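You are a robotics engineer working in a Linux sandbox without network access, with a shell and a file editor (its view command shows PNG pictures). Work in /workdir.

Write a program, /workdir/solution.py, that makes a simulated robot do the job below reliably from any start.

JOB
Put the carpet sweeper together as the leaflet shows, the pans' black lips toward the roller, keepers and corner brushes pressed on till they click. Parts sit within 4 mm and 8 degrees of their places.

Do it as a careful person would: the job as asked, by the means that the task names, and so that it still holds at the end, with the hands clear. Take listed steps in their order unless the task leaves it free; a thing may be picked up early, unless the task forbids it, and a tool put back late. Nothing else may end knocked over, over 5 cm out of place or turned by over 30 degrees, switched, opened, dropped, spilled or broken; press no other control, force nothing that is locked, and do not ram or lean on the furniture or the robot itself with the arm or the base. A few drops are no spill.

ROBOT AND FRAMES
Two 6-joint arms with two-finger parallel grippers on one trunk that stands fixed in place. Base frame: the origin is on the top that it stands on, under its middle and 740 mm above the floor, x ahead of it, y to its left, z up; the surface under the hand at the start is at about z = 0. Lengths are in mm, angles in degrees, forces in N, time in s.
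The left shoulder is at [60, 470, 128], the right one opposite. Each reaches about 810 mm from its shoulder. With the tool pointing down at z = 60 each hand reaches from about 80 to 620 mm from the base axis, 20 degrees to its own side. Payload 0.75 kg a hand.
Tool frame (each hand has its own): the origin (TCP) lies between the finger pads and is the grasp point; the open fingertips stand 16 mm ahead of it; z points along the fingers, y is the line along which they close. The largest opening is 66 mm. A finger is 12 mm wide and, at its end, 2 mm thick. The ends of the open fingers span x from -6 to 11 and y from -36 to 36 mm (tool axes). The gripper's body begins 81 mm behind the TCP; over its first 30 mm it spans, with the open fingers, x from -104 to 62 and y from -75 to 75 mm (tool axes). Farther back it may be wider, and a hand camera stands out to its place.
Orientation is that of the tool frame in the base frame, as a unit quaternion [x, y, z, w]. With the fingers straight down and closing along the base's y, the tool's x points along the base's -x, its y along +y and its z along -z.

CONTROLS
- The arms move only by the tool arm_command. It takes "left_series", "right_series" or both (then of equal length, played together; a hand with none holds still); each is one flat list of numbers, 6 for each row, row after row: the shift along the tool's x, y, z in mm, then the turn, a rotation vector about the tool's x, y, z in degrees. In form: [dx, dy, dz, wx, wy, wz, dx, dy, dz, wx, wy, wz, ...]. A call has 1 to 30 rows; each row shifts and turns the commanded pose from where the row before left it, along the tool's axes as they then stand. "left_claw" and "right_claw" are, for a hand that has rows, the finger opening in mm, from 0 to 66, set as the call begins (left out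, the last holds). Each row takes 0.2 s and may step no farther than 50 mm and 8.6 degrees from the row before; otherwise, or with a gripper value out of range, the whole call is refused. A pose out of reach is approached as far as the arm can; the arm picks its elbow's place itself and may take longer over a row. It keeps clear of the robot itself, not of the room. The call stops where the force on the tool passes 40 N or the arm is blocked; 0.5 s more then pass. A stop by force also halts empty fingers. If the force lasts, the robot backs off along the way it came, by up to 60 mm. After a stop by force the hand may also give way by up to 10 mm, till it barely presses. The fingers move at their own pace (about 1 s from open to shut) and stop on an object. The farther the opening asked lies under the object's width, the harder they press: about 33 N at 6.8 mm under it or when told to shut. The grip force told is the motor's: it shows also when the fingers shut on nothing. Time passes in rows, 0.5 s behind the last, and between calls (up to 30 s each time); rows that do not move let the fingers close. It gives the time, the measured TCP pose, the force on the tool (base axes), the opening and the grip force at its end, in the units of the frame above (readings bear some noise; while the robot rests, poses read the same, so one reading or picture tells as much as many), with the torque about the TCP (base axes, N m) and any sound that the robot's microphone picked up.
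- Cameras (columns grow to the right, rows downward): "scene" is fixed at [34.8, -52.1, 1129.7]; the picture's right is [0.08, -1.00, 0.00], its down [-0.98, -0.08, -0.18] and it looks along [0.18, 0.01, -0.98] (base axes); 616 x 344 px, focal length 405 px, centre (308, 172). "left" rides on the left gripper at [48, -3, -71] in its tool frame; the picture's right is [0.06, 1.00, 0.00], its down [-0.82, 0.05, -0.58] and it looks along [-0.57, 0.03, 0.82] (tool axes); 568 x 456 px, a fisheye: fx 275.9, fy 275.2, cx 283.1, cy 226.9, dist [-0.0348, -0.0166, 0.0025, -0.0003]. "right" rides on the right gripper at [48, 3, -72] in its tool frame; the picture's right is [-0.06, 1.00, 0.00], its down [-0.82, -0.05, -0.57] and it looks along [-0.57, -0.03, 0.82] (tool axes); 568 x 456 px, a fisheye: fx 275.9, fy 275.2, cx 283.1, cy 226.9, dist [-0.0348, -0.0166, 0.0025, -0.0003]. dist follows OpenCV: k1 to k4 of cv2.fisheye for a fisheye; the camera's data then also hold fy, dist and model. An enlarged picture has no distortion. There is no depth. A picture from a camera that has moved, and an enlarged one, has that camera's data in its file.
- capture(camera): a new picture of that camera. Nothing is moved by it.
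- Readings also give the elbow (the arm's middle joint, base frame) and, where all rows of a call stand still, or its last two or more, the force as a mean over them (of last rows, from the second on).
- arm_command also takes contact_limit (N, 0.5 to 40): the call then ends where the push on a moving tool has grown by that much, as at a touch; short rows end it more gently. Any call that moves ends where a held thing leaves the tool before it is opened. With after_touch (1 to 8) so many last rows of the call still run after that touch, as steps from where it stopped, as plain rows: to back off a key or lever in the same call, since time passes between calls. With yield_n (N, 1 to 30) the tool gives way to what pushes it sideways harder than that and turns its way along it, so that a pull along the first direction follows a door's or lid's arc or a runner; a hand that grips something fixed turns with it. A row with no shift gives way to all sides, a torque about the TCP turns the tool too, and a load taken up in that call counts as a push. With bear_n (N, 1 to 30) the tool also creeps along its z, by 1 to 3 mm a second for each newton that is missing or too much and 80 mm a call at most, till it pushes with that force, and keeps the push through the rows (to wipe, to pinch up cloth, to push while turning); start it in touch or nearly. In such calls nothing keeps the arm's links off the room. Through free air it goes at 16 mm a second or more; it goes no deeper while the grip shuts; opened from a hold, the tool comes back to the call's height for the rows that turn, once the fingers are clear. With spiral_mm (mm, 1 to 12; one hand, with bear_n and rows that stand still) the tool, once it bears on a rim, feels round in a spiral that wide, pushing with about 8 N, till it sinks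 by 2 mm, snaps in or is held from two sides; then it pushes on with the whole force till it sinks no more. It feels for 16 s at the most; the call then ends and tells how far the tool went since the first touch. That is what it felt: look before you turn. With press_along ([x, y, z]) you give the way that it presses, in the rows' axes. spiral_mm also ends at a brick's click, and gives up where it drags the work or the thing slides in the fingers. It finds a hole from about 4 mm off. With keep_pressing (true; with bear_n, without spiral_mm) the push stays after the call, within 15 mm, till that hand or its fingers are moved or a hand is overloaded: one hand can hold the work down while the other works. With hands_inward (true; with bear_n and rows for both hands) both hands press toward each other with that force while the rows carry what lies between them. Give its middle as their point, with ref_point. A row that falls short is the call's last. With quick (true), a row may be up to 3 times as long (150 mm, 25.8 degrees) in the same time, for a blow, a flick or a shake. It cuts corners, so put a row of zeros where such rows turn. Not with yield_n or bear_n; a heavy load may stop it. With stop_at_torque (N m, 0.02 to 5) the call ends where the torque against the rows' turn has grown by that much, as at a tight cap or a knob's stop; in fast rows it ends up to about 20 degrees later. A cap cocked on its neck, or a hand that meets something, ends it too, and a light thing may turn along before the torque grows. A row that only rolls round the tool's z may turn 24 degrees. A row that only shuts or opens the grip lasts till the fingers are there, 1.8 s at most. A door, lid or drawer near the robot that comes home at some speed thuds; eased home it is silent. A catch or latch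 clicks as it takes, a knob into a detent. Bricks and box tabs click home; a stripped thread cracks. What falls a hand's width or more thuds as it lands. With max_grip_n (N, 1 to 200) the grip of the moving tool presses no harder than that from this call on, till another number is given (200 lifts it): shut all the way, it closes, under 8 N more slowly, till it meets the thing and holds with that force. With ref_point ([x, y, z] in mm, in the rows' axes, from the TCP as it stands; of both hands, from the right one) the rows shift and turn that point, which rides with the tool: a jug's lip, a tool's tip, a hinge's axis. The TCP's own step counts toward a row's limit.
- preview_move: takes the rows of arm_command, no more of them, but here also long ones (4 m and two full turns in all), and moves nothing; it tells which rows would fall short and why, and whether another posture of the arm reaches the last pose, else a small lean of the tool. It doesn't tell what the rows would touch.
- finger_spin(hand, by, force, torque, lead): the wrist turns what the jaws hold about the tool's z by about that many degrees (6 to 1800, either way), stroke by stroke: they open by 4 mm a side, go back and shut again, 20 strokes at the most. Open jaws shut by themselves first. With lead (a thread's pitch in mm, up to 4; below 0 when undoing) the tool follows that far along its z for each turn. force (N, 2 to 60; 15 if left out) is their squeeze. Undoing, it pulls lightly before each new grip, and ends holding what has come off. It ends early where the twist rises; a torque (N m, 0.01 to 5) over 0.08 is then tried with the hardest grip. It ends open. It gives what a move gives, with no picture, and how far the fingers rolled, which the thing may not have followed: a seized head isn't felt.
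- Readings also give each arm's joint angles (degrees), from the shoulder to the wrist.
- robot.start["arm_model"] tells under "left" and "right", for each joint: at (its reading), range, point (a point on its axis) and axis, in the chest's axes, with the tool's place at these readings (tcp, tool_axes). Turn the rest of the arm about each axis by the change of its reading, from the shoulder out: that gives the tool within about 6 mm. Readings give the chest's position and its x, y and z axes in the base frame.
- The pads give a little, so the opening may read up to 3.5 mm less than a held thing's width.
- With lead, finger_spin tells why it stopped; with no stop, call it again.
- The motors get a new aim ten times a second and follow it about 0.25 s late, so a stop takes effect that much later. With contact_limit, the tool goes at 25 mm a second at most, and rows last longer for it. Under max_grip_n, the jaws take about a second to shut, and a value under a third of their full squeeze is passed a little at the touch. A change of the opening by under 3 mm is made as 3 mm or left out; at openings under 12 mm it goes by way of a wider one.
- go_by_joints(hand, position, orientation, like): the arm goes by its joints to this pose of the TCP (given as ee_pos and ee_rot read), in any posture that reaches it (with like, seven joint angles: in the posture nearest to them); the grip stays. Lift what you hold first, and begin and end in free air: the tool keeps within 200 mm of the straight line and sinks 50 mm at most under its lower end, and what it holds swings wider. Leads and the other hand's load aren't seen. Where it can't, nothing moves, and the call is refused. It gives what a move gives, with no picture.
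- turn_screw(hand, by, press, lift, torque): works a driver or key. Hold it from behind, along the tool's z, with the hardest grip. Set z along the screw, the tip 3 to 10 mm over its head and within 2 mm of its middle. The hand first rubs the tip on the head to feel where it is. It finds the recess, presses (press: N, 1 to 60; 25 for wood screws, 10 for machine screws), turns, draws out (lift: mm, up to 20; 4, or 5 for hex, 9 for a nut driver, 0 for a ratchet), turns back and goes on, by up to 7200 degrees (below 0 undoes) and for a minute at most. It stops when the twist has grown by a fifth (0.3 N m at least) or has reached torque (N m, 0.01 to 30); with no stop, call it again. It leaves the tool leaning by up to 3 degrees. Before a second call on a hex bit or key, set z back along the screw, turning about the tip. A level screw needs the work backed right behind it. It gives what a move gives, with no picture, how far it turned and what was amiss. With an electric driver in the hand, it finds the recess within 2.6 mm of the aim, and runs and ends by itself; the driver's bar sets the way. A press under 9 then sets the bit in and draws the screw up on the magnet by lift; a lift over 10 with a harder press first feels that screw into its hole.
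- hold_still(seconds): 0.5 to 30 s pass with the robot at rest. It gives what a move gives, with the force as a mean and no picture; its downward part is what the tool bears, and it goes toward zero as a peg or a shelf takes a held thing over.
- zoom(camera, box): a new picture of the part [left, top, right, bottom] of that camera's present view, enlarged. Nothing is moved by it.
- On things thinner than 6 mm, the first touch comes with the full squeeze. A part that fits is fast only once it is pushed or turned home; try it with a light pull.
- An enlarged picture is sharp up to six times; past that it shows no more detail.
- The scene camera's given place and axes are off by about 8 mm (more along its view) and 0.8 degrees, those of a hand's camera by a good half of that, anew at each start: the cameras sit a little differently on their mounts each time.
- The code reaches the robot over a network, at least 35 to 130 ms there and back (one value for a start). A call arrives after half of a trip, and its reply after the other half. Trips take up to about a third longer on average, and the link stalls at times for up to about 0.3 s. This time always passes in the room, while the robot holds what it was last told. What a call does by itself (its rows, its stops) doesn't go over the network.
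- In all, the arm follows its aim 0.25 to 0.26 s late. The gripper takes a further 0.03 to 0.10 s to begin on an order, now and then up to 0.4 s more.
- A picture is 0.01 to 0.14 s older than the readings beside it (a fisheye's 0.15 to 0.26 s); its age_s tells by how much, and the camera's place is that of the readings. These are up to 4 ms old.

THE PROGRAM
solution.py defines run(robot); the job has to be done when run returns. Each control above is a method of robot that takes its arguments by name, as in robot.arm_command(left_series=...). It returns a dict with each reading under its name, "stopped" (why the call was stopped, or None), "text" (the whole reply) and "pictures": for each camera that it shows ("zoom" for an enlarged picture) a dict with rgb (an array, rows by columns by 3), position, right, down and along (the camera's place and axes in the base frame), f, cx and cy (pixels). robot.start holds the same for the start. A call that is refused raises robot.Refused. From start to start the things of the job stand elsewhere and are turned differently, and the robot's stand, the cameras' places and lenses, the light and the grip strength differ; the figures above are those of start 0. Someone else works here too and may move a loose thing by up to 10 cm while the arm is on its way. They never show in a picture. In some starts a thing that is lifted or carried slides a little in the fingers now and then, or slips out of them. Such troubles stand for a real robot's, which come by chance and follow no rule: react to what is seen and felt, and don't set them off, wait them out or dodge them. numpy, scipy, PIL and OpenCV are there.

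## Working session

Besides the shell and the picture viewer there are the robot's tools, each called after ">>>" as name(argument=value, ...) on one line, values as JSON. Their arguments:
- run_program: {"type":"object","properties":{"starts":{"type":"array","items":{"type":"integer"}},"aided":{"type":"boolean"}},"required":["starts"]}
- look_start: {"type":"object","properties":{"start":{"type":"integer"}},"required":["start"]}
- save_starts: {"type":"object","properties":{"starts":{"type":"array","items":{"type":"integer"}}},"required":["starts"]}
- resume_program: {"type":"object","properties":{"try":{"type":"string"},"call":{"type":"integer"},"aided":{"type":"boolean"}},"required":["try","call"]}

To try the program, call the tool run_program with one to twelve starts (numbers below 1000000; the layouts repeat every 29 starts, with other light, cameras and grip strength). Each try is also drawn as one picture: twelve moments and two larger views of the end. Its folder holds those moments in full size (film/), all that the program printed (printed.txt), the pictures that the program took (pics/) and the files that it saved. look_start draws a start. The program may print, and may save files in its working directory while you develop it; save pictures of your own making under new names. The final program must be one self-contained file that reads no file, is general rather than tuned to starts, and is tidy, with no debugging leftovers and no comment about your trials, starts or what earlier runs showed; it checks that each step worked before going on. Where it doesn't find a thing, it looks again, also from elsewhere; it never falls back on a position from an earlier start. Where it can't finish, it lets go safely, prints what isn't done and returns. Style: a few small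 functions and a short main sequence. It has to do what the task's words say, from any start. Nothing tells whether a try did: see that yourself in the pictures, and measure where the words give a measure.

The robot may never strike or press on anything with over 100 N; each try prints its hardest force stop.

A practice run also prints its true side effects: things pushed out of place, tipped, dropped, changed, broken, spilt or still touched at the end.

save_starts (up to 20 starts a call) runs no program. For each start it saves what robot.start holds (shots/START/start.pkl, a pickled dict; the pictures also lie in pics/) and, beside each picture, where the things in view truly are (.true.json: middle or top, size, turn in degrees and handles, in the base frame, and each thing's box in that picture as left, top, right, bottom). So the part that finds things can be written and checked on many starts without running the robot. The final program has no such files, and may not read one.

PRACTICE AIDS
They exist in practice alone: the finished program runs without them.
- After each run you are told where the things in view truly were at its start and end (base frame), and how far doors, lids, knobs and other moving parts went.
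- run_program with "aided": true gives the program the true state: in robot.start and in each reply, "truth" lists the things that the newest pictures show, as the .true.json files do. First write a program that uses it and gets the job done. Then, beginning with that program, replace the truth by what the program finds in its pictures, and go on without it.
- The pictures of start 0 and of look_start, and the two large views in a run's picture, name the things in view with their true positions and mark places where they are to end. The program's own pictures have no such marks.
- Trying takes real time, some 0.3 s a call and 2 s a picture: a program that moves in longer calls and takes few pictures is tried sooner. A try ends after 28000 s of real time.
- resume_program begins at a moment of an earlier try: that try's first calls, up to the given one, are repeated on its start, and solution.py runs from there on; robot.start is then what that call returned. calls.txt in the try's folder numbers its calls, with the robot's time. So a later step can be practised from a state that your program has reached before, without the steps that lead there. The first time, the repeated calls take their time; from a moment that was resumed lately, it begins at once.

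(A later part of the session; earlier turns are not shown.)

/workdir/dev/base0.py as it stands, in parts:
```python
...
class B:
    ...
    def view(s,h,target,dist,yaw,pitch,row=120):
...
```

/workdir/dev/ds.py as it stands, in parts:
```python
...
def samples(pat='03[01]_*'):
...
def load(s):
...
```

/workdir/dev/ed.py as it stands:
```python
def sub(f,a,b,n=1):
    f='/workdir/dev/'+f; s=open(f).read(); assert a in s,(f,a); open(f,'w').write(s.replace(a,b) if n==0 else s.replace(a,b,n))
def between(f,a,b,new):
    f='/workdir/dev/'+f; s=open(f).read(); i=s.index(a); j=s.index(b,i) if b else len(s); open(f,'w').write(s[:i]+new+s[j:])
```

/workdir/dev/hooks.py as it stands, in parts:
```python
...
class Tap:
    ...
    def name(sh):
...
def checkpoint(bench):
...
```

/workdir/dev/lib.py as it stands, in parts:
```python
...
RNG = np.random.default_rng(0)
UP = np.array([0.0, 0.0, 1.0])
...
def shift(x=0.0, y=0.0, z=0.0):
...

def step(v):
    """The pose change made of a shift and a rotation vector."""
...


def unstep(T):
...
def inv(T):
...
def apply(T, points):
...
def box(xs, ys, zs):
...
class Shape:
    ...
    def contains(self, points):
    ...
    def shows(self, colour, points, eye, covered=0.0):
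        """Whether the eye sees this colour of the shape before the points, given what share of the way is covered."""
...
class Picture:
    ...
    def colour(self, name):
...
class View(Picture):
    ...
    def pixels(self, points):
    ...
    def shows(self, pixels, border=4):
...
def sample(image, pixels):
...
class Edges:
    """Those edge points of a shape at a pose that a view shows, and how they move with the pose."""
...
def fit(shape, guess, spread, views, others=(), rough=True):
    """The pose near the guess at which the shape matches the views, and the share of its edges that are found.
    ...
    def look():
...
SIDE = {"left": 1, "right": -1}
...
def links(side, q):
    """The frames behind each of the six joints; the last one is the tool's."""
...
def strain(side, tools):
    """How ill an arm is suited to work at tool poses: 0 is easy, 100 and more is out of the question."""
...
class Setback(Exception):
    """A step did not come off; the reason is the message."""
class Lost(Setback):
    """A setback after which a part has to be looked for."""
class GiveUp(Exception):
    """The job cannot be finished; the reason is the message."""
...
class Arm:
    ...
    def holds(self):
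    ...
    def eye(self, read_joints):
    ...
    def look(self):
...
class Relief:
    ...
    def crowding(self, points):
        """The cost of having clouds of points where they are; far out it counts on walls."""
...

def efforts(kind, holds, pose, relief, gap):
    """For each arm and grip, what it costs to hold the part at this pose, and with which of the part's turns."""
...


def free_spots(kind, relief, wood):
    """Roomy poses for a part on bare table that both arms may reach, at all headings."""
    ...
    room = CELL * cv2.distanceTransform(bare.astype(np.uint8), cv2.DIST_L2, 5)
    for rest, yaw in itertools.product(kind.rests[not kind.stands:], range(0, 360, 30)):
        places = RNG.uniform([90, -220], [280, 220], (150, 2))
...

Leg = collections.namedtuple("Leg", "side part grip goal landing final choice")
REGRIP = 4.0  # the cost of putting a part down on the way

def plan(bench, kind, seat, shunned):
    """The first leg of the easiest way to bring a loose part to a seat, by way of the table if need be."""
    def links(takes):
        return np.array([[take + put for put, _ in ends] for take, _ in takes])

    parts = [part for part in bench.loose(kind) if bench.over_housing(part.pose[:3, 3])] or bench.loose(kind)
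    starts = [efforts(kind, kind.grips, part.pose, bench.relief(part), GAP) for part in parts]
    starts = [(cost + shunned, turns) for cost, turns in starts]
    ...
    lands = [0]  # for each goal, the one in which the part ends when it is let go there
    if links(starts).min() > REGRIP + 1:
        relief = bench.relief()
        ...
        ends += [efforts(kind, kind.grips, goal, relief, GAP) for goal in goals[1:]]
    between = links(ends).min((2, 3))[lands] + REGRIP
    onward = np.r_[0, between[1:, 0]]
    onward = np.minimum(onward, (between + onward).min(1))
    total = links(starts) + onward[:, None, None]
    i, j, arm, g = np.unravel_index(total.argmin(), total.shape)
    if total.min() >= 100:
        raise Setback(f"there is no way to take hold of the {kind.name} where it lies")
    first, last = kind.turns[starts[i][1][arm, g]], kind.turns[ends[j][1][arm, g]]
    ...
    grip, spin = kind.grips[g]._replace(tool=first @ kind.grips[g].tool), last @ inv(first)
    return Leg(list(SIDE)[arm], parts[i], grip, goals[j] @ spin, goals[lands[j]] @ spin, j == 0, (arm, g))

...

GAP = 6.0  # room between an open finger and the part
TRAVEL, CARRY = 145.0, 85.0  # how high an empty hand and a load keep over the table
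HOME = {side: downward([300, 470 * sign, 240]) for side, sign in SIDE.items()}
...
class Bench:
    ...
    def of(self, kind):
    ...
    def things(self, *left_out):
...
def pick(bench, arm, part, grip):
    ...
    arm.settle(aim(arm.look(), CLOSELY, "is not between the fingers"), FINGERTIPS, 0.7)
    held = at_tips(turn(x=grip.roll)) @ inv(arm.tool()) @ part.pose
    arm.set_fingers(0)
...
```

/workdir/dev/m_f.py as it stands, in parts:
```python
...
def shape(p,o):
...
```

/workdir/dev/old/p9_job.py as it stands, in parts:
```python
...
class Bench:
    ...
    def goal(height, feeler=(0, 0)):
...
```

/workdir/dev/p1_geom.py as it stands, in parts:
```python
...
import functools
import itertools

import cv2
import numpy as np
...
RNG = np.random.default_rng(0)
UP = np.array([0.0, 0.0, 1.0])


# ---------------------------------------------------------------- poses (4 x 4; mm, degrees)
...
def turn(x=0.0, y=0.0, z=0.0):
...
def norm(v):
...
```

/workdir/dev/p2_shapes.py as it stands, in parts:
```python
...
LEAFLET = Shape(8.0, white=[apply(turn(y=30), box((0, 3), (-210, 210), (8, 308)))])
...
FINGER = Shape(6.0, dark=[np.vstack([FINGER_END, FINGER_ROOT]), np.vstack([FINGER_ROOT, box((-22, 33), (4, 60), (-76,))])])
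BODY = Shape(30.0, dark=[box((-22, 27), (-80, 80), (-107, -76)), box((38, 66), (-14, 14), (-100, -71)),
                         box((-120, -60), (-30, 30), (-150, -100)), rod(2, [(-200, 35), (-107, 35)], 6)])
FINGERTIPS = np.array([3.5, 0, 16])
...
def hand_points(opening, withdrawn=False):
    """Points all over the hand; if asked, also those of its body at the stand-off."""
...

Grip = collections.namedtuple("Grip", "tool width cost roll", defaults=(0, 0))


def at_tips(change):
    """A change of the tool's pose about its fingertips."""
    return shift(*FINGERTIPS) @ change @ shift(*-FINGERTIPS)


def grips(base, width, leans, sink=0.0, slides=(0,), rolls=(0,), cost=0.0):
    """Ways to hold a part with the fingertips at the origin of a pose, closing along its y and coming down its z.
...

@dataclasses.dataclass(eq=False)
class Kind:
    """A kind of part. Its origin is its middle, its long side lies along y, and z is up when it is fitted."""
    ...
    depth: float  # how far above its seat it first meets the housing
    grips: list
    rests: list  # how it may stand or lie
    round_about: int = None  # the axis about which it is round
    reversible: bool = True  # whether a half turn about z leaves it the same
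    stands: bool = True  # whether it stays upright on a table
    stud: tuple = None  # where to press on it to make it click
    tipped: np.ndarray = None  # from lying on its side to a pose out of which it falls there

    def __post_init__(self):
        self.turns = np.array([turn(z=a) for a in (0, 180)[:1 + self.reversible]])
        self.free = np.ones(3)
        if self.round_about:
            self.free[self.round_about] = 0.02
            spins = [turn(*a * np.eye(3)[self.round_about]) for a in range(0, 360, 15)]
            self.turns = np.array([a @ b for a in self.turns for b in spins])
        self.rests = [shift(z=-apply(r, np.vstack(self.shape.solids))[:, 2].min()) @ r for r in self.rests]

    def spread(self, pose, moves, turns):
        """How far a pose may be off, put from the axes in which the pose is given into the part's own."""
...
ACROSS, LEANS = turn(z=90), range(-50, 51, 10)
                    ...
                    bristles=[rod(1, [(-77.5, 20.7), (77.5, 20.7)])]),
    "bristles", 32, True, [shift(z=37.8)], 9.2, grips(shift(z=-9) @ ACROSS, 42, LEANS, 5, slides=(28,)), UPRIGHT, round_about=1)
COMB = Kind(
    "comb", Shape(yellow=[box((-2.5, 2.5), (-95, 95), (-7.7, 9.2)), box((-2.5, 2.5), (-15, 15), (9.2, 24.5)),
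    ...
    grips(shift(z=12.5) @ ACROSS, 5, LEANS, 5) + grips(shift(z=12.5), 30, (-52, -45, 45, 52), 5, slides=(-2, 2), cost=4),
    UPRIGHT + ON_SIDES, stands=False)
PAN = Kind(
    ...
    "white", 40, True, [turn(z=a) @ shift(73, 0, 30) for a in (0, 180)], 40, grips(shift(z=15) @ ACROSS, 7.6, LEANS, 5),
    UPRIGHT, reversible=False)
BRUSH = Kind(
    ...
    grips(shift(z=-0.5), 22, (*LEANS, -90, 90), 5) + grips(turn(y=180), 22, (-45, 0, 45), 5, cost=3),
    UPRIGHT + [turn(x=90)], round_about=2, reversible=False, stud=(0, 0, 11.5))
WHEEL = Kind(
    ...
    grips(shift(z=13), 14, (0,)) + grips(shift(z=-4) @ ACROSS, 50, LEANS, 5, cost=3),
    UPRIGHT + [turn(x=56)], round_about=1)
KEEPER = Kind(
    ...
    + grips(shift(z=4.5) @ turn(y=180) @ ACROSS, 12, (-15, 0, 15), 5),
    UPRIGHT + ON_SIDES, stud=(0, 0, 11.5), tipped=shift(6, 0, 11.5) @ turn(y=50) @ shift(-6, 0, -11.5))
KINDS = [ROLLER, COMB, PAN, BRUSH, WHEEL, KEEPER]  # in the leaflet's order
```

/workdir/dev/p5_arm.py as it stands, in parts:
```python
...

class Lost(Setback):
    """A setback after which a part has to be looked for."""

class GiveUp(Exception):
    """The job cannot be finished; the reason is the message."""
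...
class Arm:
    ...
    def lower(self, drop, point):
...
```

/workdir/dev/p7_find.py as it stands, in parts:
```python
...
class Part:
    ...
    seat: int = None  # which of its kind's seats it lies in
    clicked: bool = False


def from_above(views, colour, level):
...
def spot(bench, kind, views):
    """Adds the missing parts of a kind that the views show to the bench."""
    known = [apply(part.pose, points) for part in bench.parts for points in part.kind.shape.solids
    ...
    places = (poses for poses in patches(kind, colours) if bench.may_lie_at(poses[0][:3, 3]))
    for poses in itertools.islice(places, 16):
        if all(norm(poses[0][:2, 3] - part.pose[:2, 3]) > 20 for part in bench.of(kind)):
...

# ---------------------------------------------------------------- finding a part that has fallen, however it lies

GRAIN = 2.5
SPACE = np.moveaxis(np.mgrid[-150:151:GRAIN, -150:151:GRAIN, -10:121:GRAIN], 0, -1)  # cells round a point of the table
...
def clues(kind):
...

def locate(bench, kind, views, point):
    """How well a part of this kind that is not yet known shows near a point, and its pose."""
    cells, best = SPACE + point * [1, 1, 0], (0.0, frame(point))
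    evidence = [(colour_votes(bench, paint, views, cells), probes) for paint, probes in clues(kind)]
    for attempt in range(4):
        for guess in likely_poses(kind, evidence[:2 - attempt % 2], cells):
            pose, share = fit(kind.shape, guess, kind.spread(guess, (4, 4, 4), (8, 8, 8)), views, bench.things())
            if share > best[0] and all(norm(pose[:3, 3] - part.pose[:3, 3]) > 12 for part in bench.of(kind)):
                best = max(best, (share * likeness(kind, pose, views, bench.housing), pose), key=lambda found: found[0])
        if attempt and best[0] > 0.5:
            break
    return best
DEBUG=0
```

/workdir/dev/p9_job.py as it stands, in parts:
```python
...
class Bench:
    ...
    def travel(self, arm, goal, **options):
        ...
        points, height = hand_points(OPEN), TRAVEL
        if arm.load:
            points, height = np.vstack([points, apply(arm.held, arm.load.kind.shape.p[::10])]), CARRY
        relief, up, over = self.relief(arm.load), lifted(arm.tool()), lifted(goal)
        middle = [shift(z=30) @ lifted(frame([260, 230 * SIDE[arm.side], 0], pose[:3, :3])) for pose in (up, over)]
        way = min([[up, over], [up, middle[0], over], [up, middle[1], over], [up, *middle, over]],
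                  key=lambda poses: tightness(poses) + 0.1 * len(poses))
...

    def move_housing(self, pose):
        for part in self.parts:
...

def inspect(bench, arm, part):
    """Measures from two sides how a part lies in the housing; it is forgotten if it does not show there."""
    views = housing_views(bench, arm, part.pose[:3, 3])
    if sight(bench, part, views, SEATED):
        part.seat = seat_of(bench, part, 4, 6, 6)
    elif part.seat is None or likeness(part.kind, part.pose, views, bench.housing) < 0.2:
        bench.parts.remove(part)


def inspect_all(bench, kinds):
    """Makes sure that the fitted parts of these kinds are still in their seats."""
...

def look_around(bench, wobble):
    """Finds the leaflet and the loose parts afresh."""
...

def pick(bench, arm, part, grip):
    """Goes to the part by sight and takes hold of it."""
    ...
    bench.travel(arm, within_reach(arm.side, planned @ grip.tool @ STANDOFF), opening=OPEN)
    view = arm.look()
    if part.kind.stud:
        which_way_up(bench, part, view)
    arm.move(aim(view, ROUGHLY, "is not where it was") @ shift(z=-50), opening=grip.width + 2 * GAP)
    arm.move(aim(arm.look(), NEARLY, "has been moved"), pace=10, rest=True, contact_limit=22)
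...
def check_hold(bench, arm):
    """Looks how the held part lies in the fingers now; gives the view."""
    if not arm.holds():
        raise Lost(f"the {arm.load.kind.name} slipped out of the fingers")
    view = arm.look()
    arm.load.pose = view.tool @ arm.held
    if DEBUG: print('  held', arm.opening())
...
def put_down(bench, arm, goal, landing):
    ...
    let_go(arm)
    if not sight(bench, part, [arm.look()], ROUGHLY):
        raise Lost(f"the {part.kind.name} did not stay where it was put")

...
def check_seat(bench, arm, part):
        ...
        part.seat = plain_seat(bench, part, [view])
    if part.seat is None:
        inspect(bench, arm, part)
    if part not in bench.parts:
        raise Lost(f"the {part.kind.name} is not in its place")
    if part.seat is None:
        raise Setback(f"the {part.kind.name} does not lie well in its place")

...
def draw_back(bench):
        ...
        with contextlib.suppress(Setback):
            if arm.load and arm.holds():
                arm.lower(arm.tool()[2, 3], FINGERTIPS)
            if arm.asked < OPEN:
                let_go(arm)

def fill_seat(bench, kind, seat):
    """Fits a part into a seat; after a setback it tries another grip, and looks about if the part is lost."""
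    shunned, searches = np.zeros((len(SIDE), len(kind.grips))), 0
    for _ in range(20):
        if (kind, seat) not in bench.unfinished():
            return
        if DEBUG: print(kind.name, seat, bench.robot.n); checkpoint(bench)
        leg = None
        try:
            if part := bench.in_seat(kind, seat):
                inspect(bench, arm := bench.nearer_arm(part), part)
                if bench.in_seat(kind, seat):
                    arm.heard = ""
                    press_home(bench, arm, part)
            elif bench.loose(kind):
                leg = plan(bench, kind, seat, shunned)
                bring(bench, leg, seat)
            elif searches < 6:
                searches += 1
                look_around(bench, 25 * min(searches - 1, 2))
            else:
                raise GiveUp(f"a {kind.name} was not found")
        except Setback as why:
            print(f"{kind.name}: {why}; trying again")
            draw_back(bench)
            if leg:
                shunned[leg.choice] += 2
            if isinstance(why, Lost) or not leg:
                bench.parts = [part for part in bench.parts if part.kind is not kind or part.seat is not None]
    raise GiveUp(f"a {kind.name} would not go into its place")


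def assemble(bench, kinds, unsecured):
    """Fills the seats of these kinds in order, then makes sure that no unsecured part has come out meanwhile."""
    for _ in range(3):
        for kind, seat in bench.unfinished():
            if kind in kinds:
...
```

View /workdir/out/a.png

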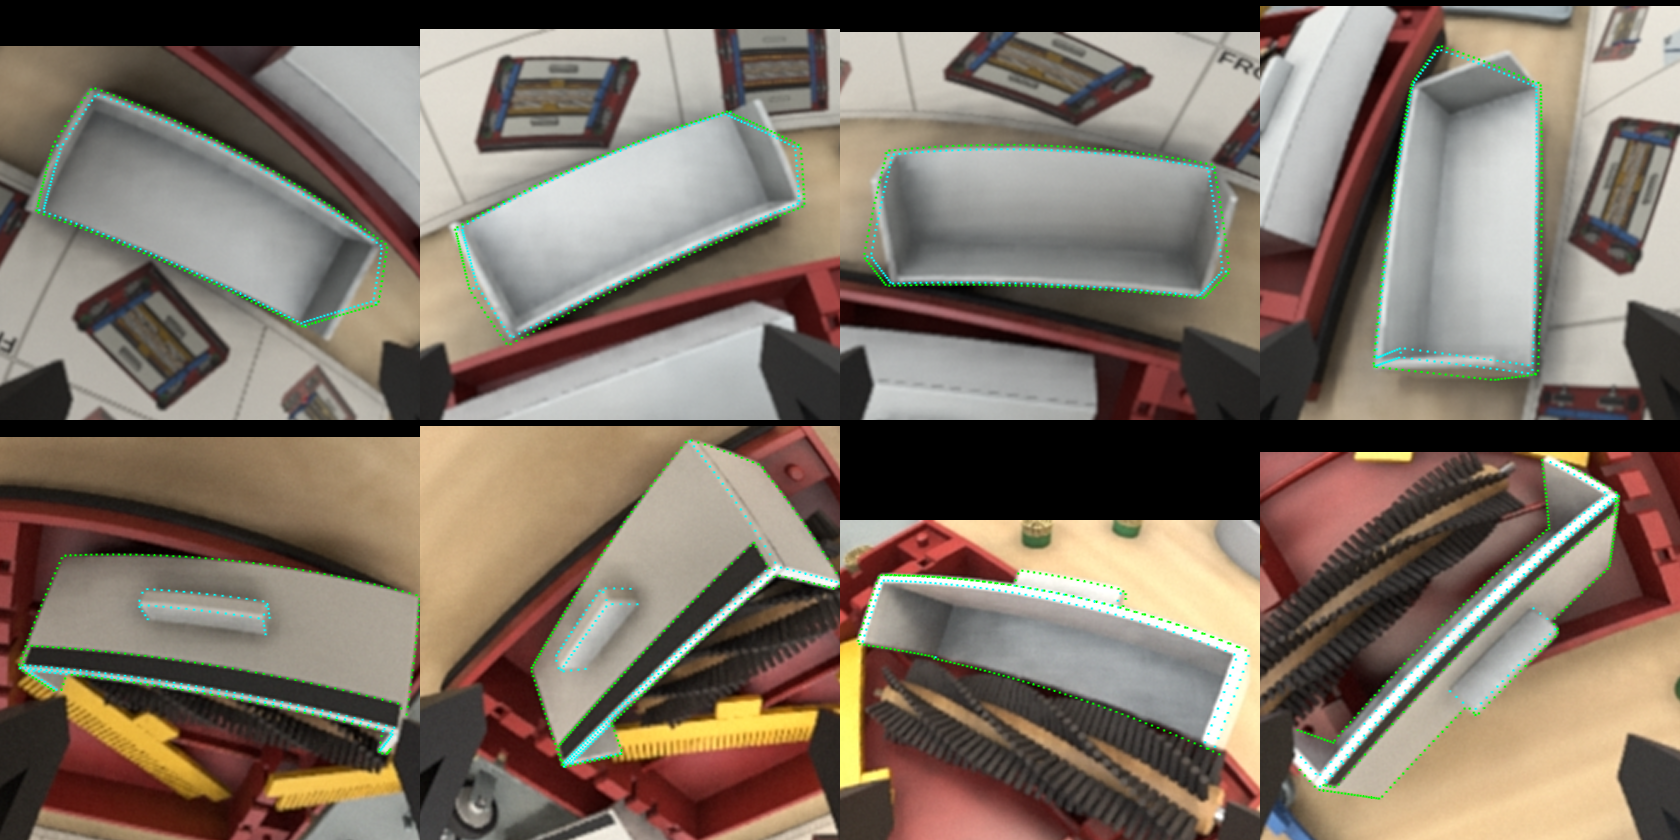

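```bash
cd /workdir/dev; export OMP_NUM_THREADS=1 OPENBLAS_NUM_THREADS=1; python - <<'EOF'
from ed import *
between('p7_find.py','def locate(','DEBUG=0','''def locate(bench, kind, views, point):
    """How well a part of this kind that is not yet known shows near a point, and its pose."""
    def fitted(guess):
        pose, share = fit(kind.shape, guess, kind.spread(guess, (4, 4, 4), (8, 8, 8)), views, bench.things())
        known = any(norm(pose[:3, 3] - part.pose[:3, 3]) < 12 for part in bench.of(kind))
        return 0.0 if known else share * likeness(kind, pose, views, bench.housing), pose

    cells, found = SPACE + point * [1, 1, 0], []
    evidence = [(colour_votes(bench, paint, views, cells), probes) for paint, probes in clues(kind)]
    for _ in range(2):
        found += map(fitted, [*likely_poses(kind, evidence, cells), *likely_poses(kind, evidence[:1], cells)])
        _, pose = max(found, key=first)
        found += [fitted(pose @ turn(z=flip) @ turn(y=roll)) for flip in (0, 180) for roll in range(0, 360, 30)]
        if max(map(first, found)) > 0.5:
            break
    return max(found, key=first)
''')
sub('p1_geom.py','import itertools\n','import itertools\nimport operator\n')
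sub('p1_geom.py','''UP = np.array([0.0, 0.0, 1.0])
''','''UP = np.array([0.0, 0.0, 1.0])
first = operator.itemgetter(0)
''')
EOF
grep -n "first" p*.py | grep -v '"""' | cut -c1-150
```

```text
p1_geom.py:18:first = operator.itemgetter(0)
p1_geom.py:110:        self.first = np.cumsum([0] + [len(p) for p in planes[:-1]])
p1_geom.py:132:        return np.maximum.reduceat(height, self.first, axis=1).min(1)
p1_geom.py:144:        enter = np.maximum.reduceat(np.where(slope < 0, cross, 0), self.first, axis=1)
p1_geom.py:145:        leave = np.minimum.reduceat(np.where(slope > 0, cross, 1), self.first, axis=1).clip(0, 1)
p2_shapes.py:43:STANDOFF = shift(15, 0, -100)  # from a grip back to where the hand looks at the part first
p2_shapes.py:81:    depth: float  # how far above its seat it first meets the housing
p5_arm.py:28:        first = View(robot.start["pictures"][side])
p5_arm.py:29:        self.camera, self.cast, self.wood_share = inv(self.read_pose()) @ first.pose, first.cast, first.wood_share
p5_arm.py:123:            first = 0 if length < 150 else 2
p5_arm.py:124:            pose[first:3, 3] = (start + f * (goal - start))[first:3, 3]
p5_arm.py:161:        q, first = self.joints(), self.nudge(np.array([0, 0, -min(drop, 8), 0]), point, [1, 3, 4, 5])
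p5_arm.py:162:        rest = self.route(forward(self.side, q + first), shift(z=-drop) @ self.tool(), 4) if drop > 8 else []
p5_arm.py:164:            self.follow([q + first * f for f in (0.3, 0.65, 1)] + rest, learn=False, contact_limit=10)
p7_find.py:209:        _, pose = max(found, key=first)
p7_find.py:211:        if max(map(first, found)) > 0.5:
p7_find.py:213:    return max(found, key=first)
p8_plan.py:99:    first, last = kind.turns[starts[i][1][arm, g]], kind.turns[ends[j][1][arm, g]]
p8_plan.py:101:    grip, spin = kind.grips[g]._replace(tool=first @ kind.grips[g].tool), last @ inv(first)
```

```bash
cd /workdir/dev; export OMP_NUM_THREADS=1 OPENBLAS_NUM_THREADS=1; python - <<'EOF'
from ed import *
sub('p1_geom.py','first = operator.itemgetter(0)','score_of = operator.itemgetter(0)')
sub('p7_find.py','key=first','key=score_of',0); sub('p7_find.py','map(first,','map(score_of,')
sub('p1_geom.py','''def step(v):''','''def about(point, change):
    """A change of pose, carried out about a point."""
    return shift(*point) @ change @ inv(shift(*point))


def step(v):''')
between('p2_shapes.py','Grip = collections','def grips(','''Grip = collections.namedtuple("Grip", "tool width cost roll", defaults=(0, 0))
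GAP = 6.0  # room between an open finger and the part
SPARE = 8.0  # the cost of a grip that serves only to get a part out of a bad place


''')
sub('p2_shapes.py','''@dataclasses.dataclass(eq=False)
class Kind:''','''def spare_grips(shape, axis, width, places, depth=2):
    """Grips that close along an axis at these places, from all round it, as far as the hand clears the part."""
    def clear(tool, opening):
        points = apply(inv(tool), shape.p)
        folded = np.c_[points[:, 0], np.abs(points[:, 1]) - opening / 2, points[:, 2]]
        return not (FINGER.contains(folded).any() or BODY.contains(points).any()
                    or shape.contains(apply(tool, hand_points(opening))).any())

    line = [ACROSS, np.eye(4), turn(x=90)][axis]
    tools = [shift(*place) @ line @ turn(y=lean) @ turn(z=yaw) @ shift(*depth * UP - FINGERTIPS)
             for place in places for lean in np.arange(0, 360, 22.5) for yaw in (0, 180)]
    return [Grip(tool, width, SPARE) for tool in tools if clear(tool, width + 2) and clear(tool, width + 2 * GAP)]


@dataclasses.dataclass(eq=False)
class Kind:''')
between('p2_shapes.py','    grips: list\n','        self.free = np.ones(3)','''    grips: list
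    pinches: list  # where else it can be held, as told to spare_grips
    rests: list  # how it may stand or lie when it is looked for
    layings: list = None  # how it may be put down, if otherwise
    tipped: list = ()  # from lying on its side to poses out of which it falls there
    round_about: int = None  # the axis about which it is round
    reversible: bool = True  # whether a half turn about z leaves it the same
    stud: tuple = None  # where to press on it to make it click

    def __post_init__(self):
        def on_table(poses):
            return [shift(z=-apply(pose, np.vstack(self.shape.solids))[:, 2].min()) @ pose for pose in poses]

        self.rests, self.layings = on_table(self.rests), on_table(self.layings or self.rests)
        self.grips += [grip for pinch in self.pinches for grip in spare_grips(self.shape, *pinch)]
        self.turns = np.array([turn(z=a) for a in (0, 180)[:1 + self.reversible]])
''')
sub('p2_shapes.py','''        self.rests = [shift(z=-apply(r, np.vstack(self.shape.solids))[:, 2].min()) @ r for r in self.rests]\n''','')
sub('p2_shapes.py','''9.2, grips(shift(z=-9) @ ACROSS, 42, LEANS, 5, slides=(28,)), UPRIGHT, round_about=1)''','''9.2, grips(shift(z=-9) @ ACROSS, 42, LEANS, 5, slides=(28,)),
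    [(0, 42, [(0, 0, 0), (0, 55, 0)], 8)], UPRIGHT, round_about=1)''')
sub('p2_shapes.py','''    UPRIGHT + ON_SIDES, stands=False)''','''    [(0, 5, [(0, 0, 16), (0, 40, 2), (0, 80, 2), (0, 0, -15), (0, 50, -15)]), (1, 30, [(0, 0, 16)]),
     (2, 33.7, [(0, 45, -7.6)], 1.5), (2, 17, [(0, 88, 0.7)], 1.5)],
    UPRIGHT + ON_SIDES, ON_SIDES, [about((2.5, 0, 24.5), turn(y=50)), about((1.75, 0, -24.5), turn(y=-50))])''')
sub('p2_shapes.py','''    UPRIGHT, reversible=False)''','''    [(0, 7.6, [(0, 0, 19)]), (1, 49, [(0, 0, 18)]), (1, 3.5, box((-17, 12), (-80.7, 80.7), (-12,))),
     (0, 3, box((29.5,), (-45, 0, 45), (-14,))), (2, 3, box((-18,), (-45, 0, 45), (10,)))],
    UPRIGHT, UPRIGHT + ON_SIDES + [turn(y=-90)], reversible=False)''')
sub('p2_shapes.py','''    UPRIGHT + [turn(x=90)], round''','''    [(1, 22, [(0, 0, -2)]), (2, 23, [(0, 0, 0)])], UPRIGHT + [turn(x=90)], round''')
sub('p2_shapes.py','''    UPRIGHT + [turn(x=56)], round''','''    [(0, 50, [(0, 0, 0)], 3)], UPRIGHT + [turn(x=56)], round''')
sub('p2_shapes.py','''    UPRIGHT + ON_SIDES, stud=(0, 0, 11.5), tipped=shift(6, 0, 11.5) @ turn(y=50) @ shift(-6, 0, -11.5))''','''    [(0, 12, [(0, 0, 5), (0, 30, 0), (0, 60, 0)]), (1, 32, [(0, 0, 7)]), (2, 5, [(0, 30, 0.3), (0, 60, 0.3)])],
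    UPRIGHT + ON_SIDES, tipped=[about((6, 0, 11.5), turn(y=50))], stud=(0, 0, 11.5))''')
sub('p9_job.py','GAP = 6.0  # room between an open finger and the part\n','')
sub('p9_job.py','at_tips(turn(x=grip.roll))','about(FINGERTIPS, turn(x=grip.roll))')

# planner
between('p8_plan.py','def efforts(','def free_spots(','''def efforts(kind, holds, pose, relief, gap, failures=()):
    """For each arm and grip, what it costs to hold the part at this pose, and with which of the part's turns.

    It costs more to hold it much as it was held in one of the failures, each an arm's side and a tool pose."""
    tools = pose @ kind.turns[:, None] @ np.array([grip.tool for grip in holds])
    tilt = np.degrees(np.arccos(-tools[..., 2, 2].clip(-1, 1)))
    camera_height = tools[..., 2, :3] @ [48, 0, -71]
    cost = (tilt / 25) ** 2 + 100 * (tilt > 53) + (86 - camera_height) / 50 + [grip.cost for grip in holds]
    cost += (tools[..., 2, 1] / 0.13) ** 2 + 100 * (np.abs(tools[..., 2, 1]) > 0.68)
    for i, j in np.argwhere(cost < 100):
        cost[i, j] += relief.crowding(apply(tools[i, j], hand_points(round(holds[j].width + 2 * gap), True)))
    cost = np.array([cost + strain(side, tools) for side in SIDE])
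    for side, tool in failures:
        alike = np.exp(-(((tools - tool) / [0.6, 0.6, 0.6, 25]) ** 2).sum((-1, -2)))
        cost += np.multiply.outer([1 + (other == side) for other in SIDE], alike)
    return cost.min(1), cost.argmin(1)


''')
sub('p8_plan.py','kind.rests[not kind.stands:]','kind.layings')
sub('p8_plan.py','landing final choice','landing final')
sub('p8_plan.py','def plan(bench, kind, seat, shunned):','def plan(bench, kind, seat, failures):')
between('p8_plan.py','    starts = [efforts(','    between = links','''    starts = [efforts(kind, kind.grips, part.pose, bench.relief(part), GAP, failures) for part in parts]
    goals = [bench.housing @ kind.seats[seat]]
    cost, turns = efforts(kind, kind.grips, goals[0], bench.relief(*parts), GAP / 3, failures)
    ends = [(cost + [100 * (grip.cost >= SPARE) for grip in kind.grips], turns)]
    lands = [0]  # for each goal, the one in which the part ends when it is let go there
    if links(starts).min() > REGRIP + 1:
        relief = bench.relief()
        goals += free_spots(kind, relief, bench.wood)
        tips = [(j, goal @ tip) for j, goal in enumerate(goals) if abs(goal[2, 2]) < 0.1 for tip in kind.tipped]
        lands = [*range(len(goals)), *(j for j, _ in tips)]
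        goals += [goal for _, goal in tips]
        ends += [efforts(kind, kind.grips, goal, relief, GAP) for goal in goals[1:]]
''')
sub('p8_plan.py','''def links(takes):
        return np.array([[take + put for put, _ in ends] for take, _ in takes])''','''def links(take):
        return np.array([take[0] + put for put, _ in ends])''')
sub('p8_plan.py','if links(starts).min() > REGRIP + 1:','if min(links(start).min() for start in starts) > REGRIP + 1:')
sub('p8_plan.py','between = links(ends).min((2, 3))[lands] + REGRIP','between = np.array([links(ends[j]).min((1, 2)) for j in lands]) + REGRIP')
sub('p8_plan.py','total = links(starts) + onward','total = np.array([links(start) for start in starts]) + onward')
sub('p8_plan.py',', j == 0, (arm, g))',', j == 0)')
sub('p8_plan.py','''        raise Setback(f"there is no way to take hold of the {kind.name} where it lies")''','''        raise Lost(f"there is no way to take hold of the {kind.name} where it lies")''')
EOF
./build.sh; time python -c "
from lib import *
for k in KINDS: print(k.name,len(k.grips),sum(g.cost>=SPARE for g in k.grips))"; cat t19.py
```

```text
roller 68 46
comb 219 181
pan 150 128
corner brush 96 64
wheel 56 32
keeper 171 129
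# offline planning over all layouts
import lib,aid,time,sys
from lib import *
from lay import truth
np.set_printoptions(precision=1,suppress=True,linewidth=200)
for s in map(int,sys.argv[1:]):
    b=Bench.__new__(Bench); T=truth(s); h=[t for t in T if 'housing' in t['name']][0]; b.housing=shift(*h['centre'][:2])@turn(z=h['yaw']+90); b.parts=[]; b.leaflet=shift(*min([t for t in T if "wheel" in t["name"]],key=lambda t:-t["centre"][1])["centre"][:2]+np.array([222,209]))
    b.wood=np.ones((EXTENT/CELL).astype(int),bool); r=[t for t in T if 'roller' in t['name']][0]['centre']
    for y0 in (r[1]-135,r[1]-750): b.wood[int((r[0]-270+120)/2):,int((y0+740)/2):int((y0+1010)/2)]=0
    for t in T:
        k=aid.kind_of(t)
        if k: b.parts.append(Part(k,shift(*t['centre'])@turn(z={KEEPER:t['yaw'],BRUSH:0}.get(k,t['yaw']+90))))
        if k is KEEPER and t['centre'][2]<8: b.parts[-1].pose=b.parts[-1].pose@turn(y=90*(1 if s==3 else -1))
        if k is KEEPER and t['tilt']>150: b.parts[-1].pose=b.parts[-1].pose@turn(y=180)
        if k is KEEPER and t['tilt']==72: b.parts[-1].pose=b.parts[-1].pose@turn(y=72)
    t0=time.time(); out=[]
    for kind in KINDS:
        out.append('| '+kind.name[:2])
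        for seat in range(len(kind.seats)):
            for k in range(4):
                try: leg=plan(b,kind,seat,np.zeros((2,len(kind.grips))))
                except Setback as e: out.append('FAIL'); break
                tl=[round(np.degrees(np.arccos(-min(1,max(-1,(P@leg.grip.tool)[2,2]))))) for P in (leg.part.pose,leg.goal)]
                leg.part.pose=leg.landing; out.append(f"{leg.side[0].upper()}{tl[0] if tl[0]==tl[1] else '%d/%d'%tuple(tl)}"+('*'*(leg.grip.cost>0))+('' if leg.final else '>'))
                if leg.final: leg.part.seat=seat; break
    print(s,' '.join(out).replace('> ','>'),round(time.time()-t0))
real	0m0.995s
user	0m0.885s
sys	0m0.085s
```

```bash
cd /workdir/dev; export OMP_NUM_THREADS=1 OPENBLAS_NUM_THREADS=1; python - <<'EOF'
from ed import *
sub('p7_find.py','''    clicked: bool = False
''','''    clicked: bool = False
    astray: bool = False  # whether it has to be looked for near that pose
''')
sub('p7_find.py','''    """Adds the missing parts of a kind that the views show to the bench."""''','''    """Adds the missing parts of a kind that the views show to the bench; gives other places that have its colour."""''')
between('p7_find.py','''    for poses in itertools.islice(places, 16):''','''

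# ---------------------------------------------------------------- finding a part that has''','''    others = []
    for poses in itertools.islice(places, 16):
        if len(bench.of(kind)) == len(kind.seats):
            break
        if all(norm(poses[0][:2, 3] - part.pose[:2, 3]) > 20 for part in bench.of(kind)):
            score, pose = recognise(bench, kind, poses, views)
            if DEBUG: print(' spot', kind.name, round(float(score), 2), pose[:3, 3].round().tolist())
            if score > 0.3 and all(norm(pose[:2, 3] - part.pose[:2, 3]) > 20 for part in bench.of(kind)):
                bench.parts.append(Part(kind, pose))
            elif all(norm(pose[:2, 3] - other[:2, 3]) > 80 for other in others):
                others.append(pose)
    return others
''')
sub('p9_job.py','''    def move_housing(self, pose):''','''    def check_housing(self, views):
        """Makes sure where the housing is, by the scene camera if these views do not tell."""
        if not any(self.follow_housing(view) for view in best_views(views, self.housing[:3, 3], 4)):
            self.move_housing(self.housing_in_scene())

    def move_housing(self, pose):''')
between('p9_job.py','def inspect(bench','def inspect_all','''def inspect(bench, arm, part):
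    """Measures from two sides how a part lies in the housing."""
    views = housing_views(bench, arm, part.pose[:3, 3])
    if sight(bench, part, views, SEATED):
        part.seat = seat_of(bench, part, 4, 6, 6)
    elif part.seat is None or likeness(part.kind, part.pose, views, bench.housing) < 0.2:
        part.seat, part.clicked, part.astray = None, False, True


''')
between('p9_job.py','def look_around(','def pick(','''def which_way_up(bench, part, views):
    """Takes a keeper to lie the other way up if that explains more edges, a brush if it explains what is green."""
    def evidence(guess):
        shape, others = part.kind.shape, bench.things(part)
        pose, share = fit(shape, guess, part.kind.spread(guess, *ROUGHLY), views, others)
        sets = [edges for view in views if len((edges := Edges(shape, pose, view, others)).px)]
        if part.kind is KEEPER:
            return (share - 0.6) * sum(len(e.px) for e in sets)
        green = [sample(e.view.colour("green"), e.view.pixels(apply(pose, 0.85 * e.points))[None])[0] for e in sets]
        return sum(np.mean((0.5 - g) * e.points[:, 2]) for g, e in zip(green, sets))

    if part.kind.stud:
        if DEBUG: print('  way up', round(evidence(part.pose), 1), round(evidence(part.pose @ turn(y=180)), 1))
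        part.pose = max(part.pose, part.pose @ turn(y=180), key=evidence)


def examine(bench, kind, point):
    """Looks from all sides for a part of this kind near a point, however it may lie, and adds it to the bench."""
    for _ in range(2):
        views = bench.look_round_about(point * [1, 1, 0] + 30 * UP)
        if norm(point - bench.housing[:3, 3]) < 220:
            bench.check_housing(views)
        score, pose = locate(bench, kind, views, point)
        if DEBUG: print(' examine', kind.name, point.round(), round(score, 2), unstep(pose).round(), bench.robot.n)
        centred, point = norm(pose[:2, 3] - point[:2]) < 70, pose[:3, 3]
        if centred or score < 0.15:
            break
    if score > 0.27:
        bench.parts.append(part := Part(kind, pose))
        which_way_up(bench, part, views)
        if seat_of(bench, part, 8, 10, 10) is not None:
            inspect(bench, bench.nearer_arm(part), part)
            part.astray = False


def look_around(bench, sought, searches):
    """Finds the leaflet and the loose parts afresh; a kind that is sought is also looked for where its colour shows."""
    views = bench.survey(25 * min(searches, 2))
    bench.parts = [part for part in bench.parts if part.seat is not None]
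    bench.check_housing(views)
    pose, share = fit(LEAFLET, bench.leaflet, [30, 30, 0.5, 0.2, 0.2, 1.5],
                      best_views(views, bench.leaflet[:3, 3], 4), bench.things())
    if DEBUG: print('leaflet', round(share,2), pose[:3,3].round())
    if share > 0.5:
        bench.leaflet = pose
    hints = {kind: spot(bench, kind, views) for kind in KINDS if len(bench.of(kind)) < len(kind.seats)}
    for part in [part for part in bench.parts if part.seat is None and bench.over_housing(part.pose[:3, 3])]:
        inspect(bench, bench.nearer_arm(part), part)
    for pose in hints[sought][:2 + searches]:
        if len(bench.of(sought)) < len(sought.seats) and not bench.loose(sought):
            examine(bench, sought, pose[:3, 3])


# ---------------------------------------------------------------- the work

''')
sub('p9_job.py','if len(bench.of(sought)) < len(sought.seats) and not bench.loose(sought):','if not bench.loose(sought):')
sub('p9_job.py','''    view = arm.look()
    if part.kind.stud:
        which_way_up(bench, part, view)
''','''    which_way_up(bench, part, [view := arm.look()])
''')
sub('p9_job.py','''    if part not in bench.parts:
        raise Lost(f"the {part.kind.name} is not in its place")
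    if part.seat is None:
        raise Setback(f"the {part.kind.name} does not lie well in its place")''','''    if part.seat is None:
        raise Setback(f"the {part.kind.name} does not lie well in its place")''')
sub('p9_job.py','''        if not arm.holds():
            raise Lost(str(why))
''','''        if not arm.holds():
            part.pose = arm.tool() @ arm.held if arm.load else part.pose
            raise Lost(str(why))
''')
between('p9_job.py','def fill_seat(','def assemble(','''def fill_seat(bench, kind, seat):
    """Fits a part into a seat; after a setback it tries another grip, and looks about if the part is lost."""
    failures, searches = [], 0
    for _ in range(30):
        if (kind, seat) not in bench.unfinished():
            return
        if DEBUG: print(kind.name, seat, bench.robot.n); checkpoint(bench)
        concerned, tools = bench.loose(kind), []
        try:
            if part := next((part for part in concerned if part.astray), None):
                bench.parts.remove(part)
                examine(bench, kind, part.pose[:3, 3])
            elif part := bench.in_seat(kind, seat):
                inspect(bench, arm := bench.nearer_arm(part), part)
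                if bench.in_seat(kind, seat):
                    arm.heard = ""
                    press_home(bench, arm, part)
            elif concerned:
                leg, searches = plan(bench, kind, seat, failures), 0
                concerned, tools = [leg.part], [(leg.side, pose @ leg.grip.tool) for pose in (leg.part.pose, leg.goal)]
                bring(bench, leg, seat)
            elif searches < 4:
                searches += 1
                look_around(bench, kind, searches - 1)
            else:
                raise GiveUp(f"a {kind.name} was not found")
        except Setback as why:
            print(f"{kind.name}: {why}; trying again")
            draw_back(bench)
            failures += tools
            for part in concerned:
                part.astray |= isinstance(why, Lost)
    raise GiveUp(f"a {kind.name} would not go into its place")


''')
EOF
sed -n '/^def pick/,/^def check_hold/p;/^def bring/,/^def draw_back/p' p9_job.py
```

```text
def pick(bench, arm, part, grip):
    """Goes to the part by sight and takes hold of it."""
    def aim(view, doubt, failure):
        if not sight(bench, part, [view], doubt):
            raise Lost(f"the {name} {failure}")
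        if norm(unstep(inv(planned) @ part.pose)[3:]) > 12:
            raise Setback(f"the {name} lies otherwise than it seemed")
        return part.pose @ grip.tool

    name, planned = part.kind.name, part.pose
    bench.travel(arm, within_reach(arm.side, planned @ grip.tool @ STANDOFF), opening=OPEN)
    which_way_up(bench, part, [view := arm.look()])
    arm.move(aim(view, ROUGHLY, "is not where it was") @ shift(z=-50), opening=grip.width + 2 * GAP)
    arm.move(aim(arm.look(), NEARLY, "has been moved"), pace=10, rest=True, contact_limit=22)
    arm.settle(aim(arm.look(), CLOSELY, "is not between the fingers"), FINGERTIPS, 0.7)
    held = about(FINGERTIPS, turn(x=grip.roll)) @ inv(arm.tool()) @ part.pose
    arm.set_fingers(0)
    if DEBUG: print('  grip', arm.opening(), arm.reading[arm.side+'_grasp_force'], unstep(inv(held@grip.tool)).round(1))
    if not 0.9 * grip.width - 3 < arm.opening() < grip.width + 2.5:
        raise Lost(f"the fingers missed the {name}")
    arm.load, arm.held, arm.heard = part, shift(y=-apply(held @ grip.tool, FINGERTIPS)[1]) @ held, ""


def check_hold(bench, arm):
def bring(bench, leg, seat):
    """Carries out one leg of a part's way to its seat; a part that cannot get on is set aside."""
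    part, arm, goal = leg.part, bench.use(leg.side), inv(bench.housing) @ leg.goal
    pick(bench, arm, part, leg.grip)
    origin = part.pose
    try:
        arm.move(shift(z=45) @ arm.tool(), pace=10)
        if not leg.final:
            return put_down(bench, arm, leg.goal, leg.landing)
        insert(bench, arm, goal)
    except Setback as why:
        if DEBUG: print('  setback', why)
        if not arm.holds():
            part.pose = arm.tool() @ arm.held if arm.load else part.pose
            raise Lost(str(why))
        place = resting_place(bench, arm, origin)
        put_down(bench, arm, place, place)
        raise
    if part.kind.stud and "snap" in arm.heard:
        part.seat, part.clicked = seat, True
    let_go(arm)
    if not part.clicked:
        check_seat(bench, arm, part)
    if part.kind.stud:
        press_home(bench, arm, part)


def draw_back(bench):
```

```bash
cd /workdir/dev; export OMP_NUM_THREADS=1 OPENBLAS_NUM_THREADS=1; python - <<'EOF'
from ed import *
between('p5_arm.py','class Lost(','class GiveUp','')
sub('p8_plan.py','''        raise Lost(f"there is no way''','''        parts[RNG.integers(len(parts))].astray = True
        raise Setback(f"there is no way''')
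sub('p9_job.py','raise Lost(','raise Setback(',0)
sub('p9_job.py','''> 12:
            raise Setback(f"the {name} lies otherwise''','''> 12:
            part.astray = False
            raise Setback(f"the {name} lies otherwise''')
sub('p9_job.py','''    name, planned = part.kind.name, part.pose
''','''    name, planned, part.astray = part.kind.name, part.pose, True
''')
sub('p9_job.py','''FINGERTIPS)[1]) @ held, ""
''','''FINGERTIPS)[1]) @ held, ""
    part.astray = False
''')
sub('p9_job.py','''    if not sight(bench, part, [arm.look()], ROUGHLY):
        raise Setback(f"the {part.kind.name} did not stay where it was put")''','''    part.astray = not sight(bench, part, [arm.look()], ROUGHLY)''')
sub('p9_job.py','''        if not arm.holds():
            part.pose = arm.tool() @ arm.held if arm.load else part.pose
            raise Setback(str(why))
        place = resting_place(bench, arm, origin)
        put_down(bench, arm, place, place)
        raise''','''        if arm.holds():
            place = resting_place(bench, arm, origin)
            put_down(bench, arm, place, place)
        raise''')
sub('p9_job.py','''            if arm.load and arm.holds():
                arm.lower(arm.tool()[2, 3], FINGERTIPS)
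''','''            if arm.load:
                arm.load.pose, arm.load.astray = arm.tool() @ arm.held, True
                if arm.holds():
                    arm.lower(arm.tool()[2, 3], FINGERTIPS)
''')
sub('p9_job.py','''        concerned, tools = bench.loose(kind), []
''','''        tools = []
''')
sub('p9_job.py','for part in concerned if part.astray','for part in bench.loose(kind) if part.astray')
sub('p9_job.py','elif concerned:','elif bench.loose(kind):')
sub('p9_job.py','concerned, tools = [leg.part], [(','tools = [(')
sub('p9_job.py','''            for part in concerned:
                part.astray |= isinstance(why, Lost)
''','')
sub('t19.py','np.zeros((2,len(kind.grips)))','[]')
EOF
./build.sh; grep -n "Lost" p*.py hooks.py
cat > t76.py <<'EOF'
from ds import *
sel=[int(a) for a in sys.argv[1:]]
for i,s in enumerate(samples()):
    if sel and i not in sel: continue
    b,k,vs=load(s); t0=time.time(); sc,T=pickle.load(open(f'/workdir/out/loc_{i}.pkl','rb'))
    if sc<.27: print(i,'not found'); continue
    others=[p for p in b.parts if p.kind is k]
    for p in others: p.seat=-1
    p=Part(k,T); b.parts.append(p); out=[]
    seat=int(np.argmin([norm((b.housing@x)[:3,3]-s['drop']) for x in k.seats]))
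    for _ in range(5):
        try: leg=plan(b,k,seat,[])
        except Setback as e: out.append('FAIL'); break
        tl=[round(np.degrees(np.arccos(-min(1,max(-1,(P@leg.grip.tool)[2,2]))))) for P in (leg.part.pose,leg.goal)]
        ro=[round(np.degrees(np.arcsin((P@leg.grip.tool)[2,1]))) for P in (leg.part.pose,leg.goal)]
        cr=b.relief(p).crowding(apply(p.pose@leg.grip.tool,hand_points(round(leg.grip.width+12))))
        p.pose=leg.landing; out.append(f"{leg.side[0].upper()} w{leg.grip.width} c{leg.grip.cost} tilt{tl} roll{ro} cr{cr:.1f}"+('' if leg.final else ' >'))
        if leg.final: break
    print(i,k.name[:6],round(T[2,3]),' '.join(out),round(time.time()-t0),flush=True)
EOF
timeout 570 python t76.py $(seq 0 2 60) > /workdir/out/l0.txt 2>&1 & timeout 570 python t76.py $(seq 1 2 59) > /workdir/out/l1.txt 2>&1; wait; sort -n /workdir/out/l[01].txt
```

```text
0 roller 50 L w42 c0.0 tilt[14, 10] roll[-7, 0] cr0.0 0
1 comb 55 L w5 c0.0 tilt[9, 10] roll[0, 0] cr0.0 0
2 comb 47 L w30 c4 tilt[23, 45] roll[21, 0] cr0.0 0
3 pan 35 R w7.6 c0.0 tilt[21, 20] roll[9, 0] cr0.0 0
4 pan 54 R w7.6 c0.0 tilt[26, 10] roll[26, 0] cr0.0 0
5 corner 16 R w22 c0.0 tilt[40, 50] roll[-7, 0] cr0.0 2
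6 corner 17 R w22 c0.0 tilt[5, 0] roll[4, 0] cr0.0 > R w22 c0.0 tilt[50, 40] roll[0, 0] cr0.0 4
7 wheel 31 L w14 c0.0 tilt[2, 15] roll[0, 0] cr0.0 0
8 wheel 26 R w50 c3 tilt[45, 20] roll[3, 0] cr0.0 2
9 wheel 24 R w50 c3 tilt[38, 20] roll[5, 0] cr0.4 2
10 wheel 25 R w50 c3 tilt[43, 20] roll[1, 0] cr0.0 2
11 keeper 22 L w12 c0.0 tilt[5, 40] roll[-5, -40] cr0.0 > L w32 c6 tilt[45, 45] roll[0, 0] cr0.0 1
12 keeper 29 L w5 c3 tilt[9, 0] roll[-3, 0] cr0.0 > L w32 c6 tilt[45, 45] roll[0, 0] cr0.0 1
13 roller 39 R w42 c0.0 tilt[4, 0] roll[-4, 0] cr0.0 0
14 comb 58 L w5 c0.0 tilt[11, 20] roll[-1, 0] cr0.0 0
15 comb 26 R w5 c0.0 tilt[1, 0] roll[1, 0] cr0.0 0
16 pan 50 R w7.6 c0.0 tilt[29, 0] roll[-28, 0] cr0.0 0
17 pan 28 R w3.5 c8.0 tilt[34, 23] roll[0, 0] cr0.0 > L w49 c8.0 tilt[45, 45] roll[0, 0] cr0.0 > L w7.6 c0.0 tilt[0, 0] roll[0, 0] cr0.0 > R w7.6 c0.0 tilt[0, 0] roll[0, 0] cr0.0 1
18 corner 50 R w22 c3 tilt[43, 45] roll[3, 0] cr0.0 > R w22 c0.0 tilt[0, 0] roll[0, 0] cr0.0 > R w22 c0.0 tilt[40, 50] roll[0, 0] cr0.0 6
19 corner 16 FAIL 2
20 corner 16 R w23 c8.0 tilt[10, 0] roll[-6, 0] cr1.4 > R w22 c0.0 tilt[40, 50] roll[0, 0] cr0.0 4
21 corner 17 R w22 c0.0 tilt[11, 0] roll[10, 0] cr1.4 > R w22 c0.0 tilt[40, 50] roll[0, 0] cr0.0 4
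22 wheel 23 R w50 c3 tilt[38, 20] roll[-6, 0] cr0.0 2
23 wheel 73 R w50 c3 tilt[37, 40] roll[-7, 0] cr0.0 > L w14 c0.0 tilt[0, 15] roll[0, 0] cr0.0 2
24 wheel 23 R w50 c3 tilt[38, 20] roll[-3, 0] cr0.0 2
25 wheel 23 R w50 c3 tilt[37, 20] roll[1, 0] cr0.0 2
26 keeper 24 L w32 c6 tilt[38, 45] roll[9, 0] cr0.0 1
27 keeper 38 L w12 c0.0 tilt[12, 42] roll[11, 40] cr0.0 > L w32 c6 tilt[45, 45] roll[0, 0] cr1.4 1
28 roller 50 L w42 c0.0 tilt[10, 10] roll[-3, 0] cr0.0 0
29 comb 37 L w30 c4 tilt[46, 45] roll[-18, 0] cr0.4 1
30 comb 21 L w30 c4 tilt[32, 52] roll[-6, 0] cr0.0 0
31 pan 49 R w7.6 c0.0 tilt[33, 10] roll[29, 0] cr0.0 0
32 pan 65 R w49 c8.0 tilt[38, 23] roll[-15, 0] cr0.0 > R w7.6 c0.0 tilt[0, 0] roll[0, 0] cr0.0 0
33 corner 11 R w22 c0.0 tilt[42, 50] roll[-10, 0] cr1.4 2
34 corner 19 L w22 c3 tilt[48, 45] roll[8, 0] cr1.4 > R w22 c0.0 tilt[40, 50] roll[0, 0] cr0.0 5
35 corner 12 R w22 c0.0 tilt[36, 50] roll[-6, 0] cr0.0 2
36 not found
37 wheel 24 L w50 c3 tilt[31, 40] roll[-15, 0] cr0.4 > R w14 c0.0 tilt[0, 0] roll[0, 0] cr0.0 2
38 wheel 34 R w50 c3 tilt[24, 20] roll[5, 0] cr0.4 2
39 wheel 34 R w50 c3 tilt[24, 20] roll[-1, 0] cr0.4 2
40 keeper 31 L w12 c0.0 tilt[3, 42] roll[0, -40] cr1.4 > R w32 c6 tilt[45, 45] roll[0, 0] cr0.0 1
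41 keeper 37 L w11.5 c0.0 tilt[17, 10] roll[15, 0] cr0.0 0
42 corner 56 R w22 c0.0 tilt[8, 0] roll[0, 0] cr0.0 0
43 corner 13 L w22 c0.0 tilt[37, 50] roll[-2, 0] cr1.4 2
44 corner 56 R w22 c0.0 tilt[8, 0] roll[0, 0] cr0.0 0
45 corner 55 R w22 c0.0 tilt[7, 0] roll[-1, 0] cr0.0 0
46 wheel 31 R w14 c0.0 tilt[4, 0] roll[0, 0] cr0.0 0
47 wheel 62 L w50 c3 tilt[41, 20] roll[-9, 0] cr0.4 2
48 wheel 30 R w14 c0.0 tilt[3, 0] roll[-1, 0] cr0.0 0
49 wheel 31 R w14 c0.0 tilt[5, 0] roll[-1, 0] cr0.0 0
50 keeper 57 L w11.5 c0.0 tilt[9, 0] roll[1, 0] cr0.0 0
51 corner 60 R w22 c0.0 tilt[48, 0] roll[-1, 0] cr0.4 > R w22 c0.0 tilt[40, 50] roll[0, 0] cr0.0 4
52 corner 58 R w22 c3 tilt[44, 45] roll[0, 0] cr0.0 > L w22 c0.0 tilt[40, 50] roll[0, 0] cr0.0 4
53 corner 18 R w22 c0.0 tilt[6, 10] roll[0, 0] cr0.4 0
54 corner 57 R w22 c3 tilt[42, 45] roll[-1, 0] cr0.0 > R w22 c0.0 tilt[0, 0] roll[0, 0] cr0.0 > L w22 c0.0 tilt[40, 50] roll[0, 0] cr0.0 6
55 wheel 52 R w14 c0.0 tilt[1, 0] roll[0, 0] cr0.0 0
56 wheel 28 R w14 c0.0 tilt[34, 15] roll[0, 0] cr0.0 0
57 wheel 33 R w50 c3 tilt[23, 20] roll[5, 0] cr0.4 2
58 wheel 25 R w50 c3 tilt[37, 20] roll[-2, 0] cr0.0 2
59 keeper 51 R w11.5 c0.0 tilt[10, 10] roll[1, 0] cr1.4 0
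60 keeper 63 R w11.5 c0.0 tilt[6, 0] roll[1, 0] cr0.0 0
```

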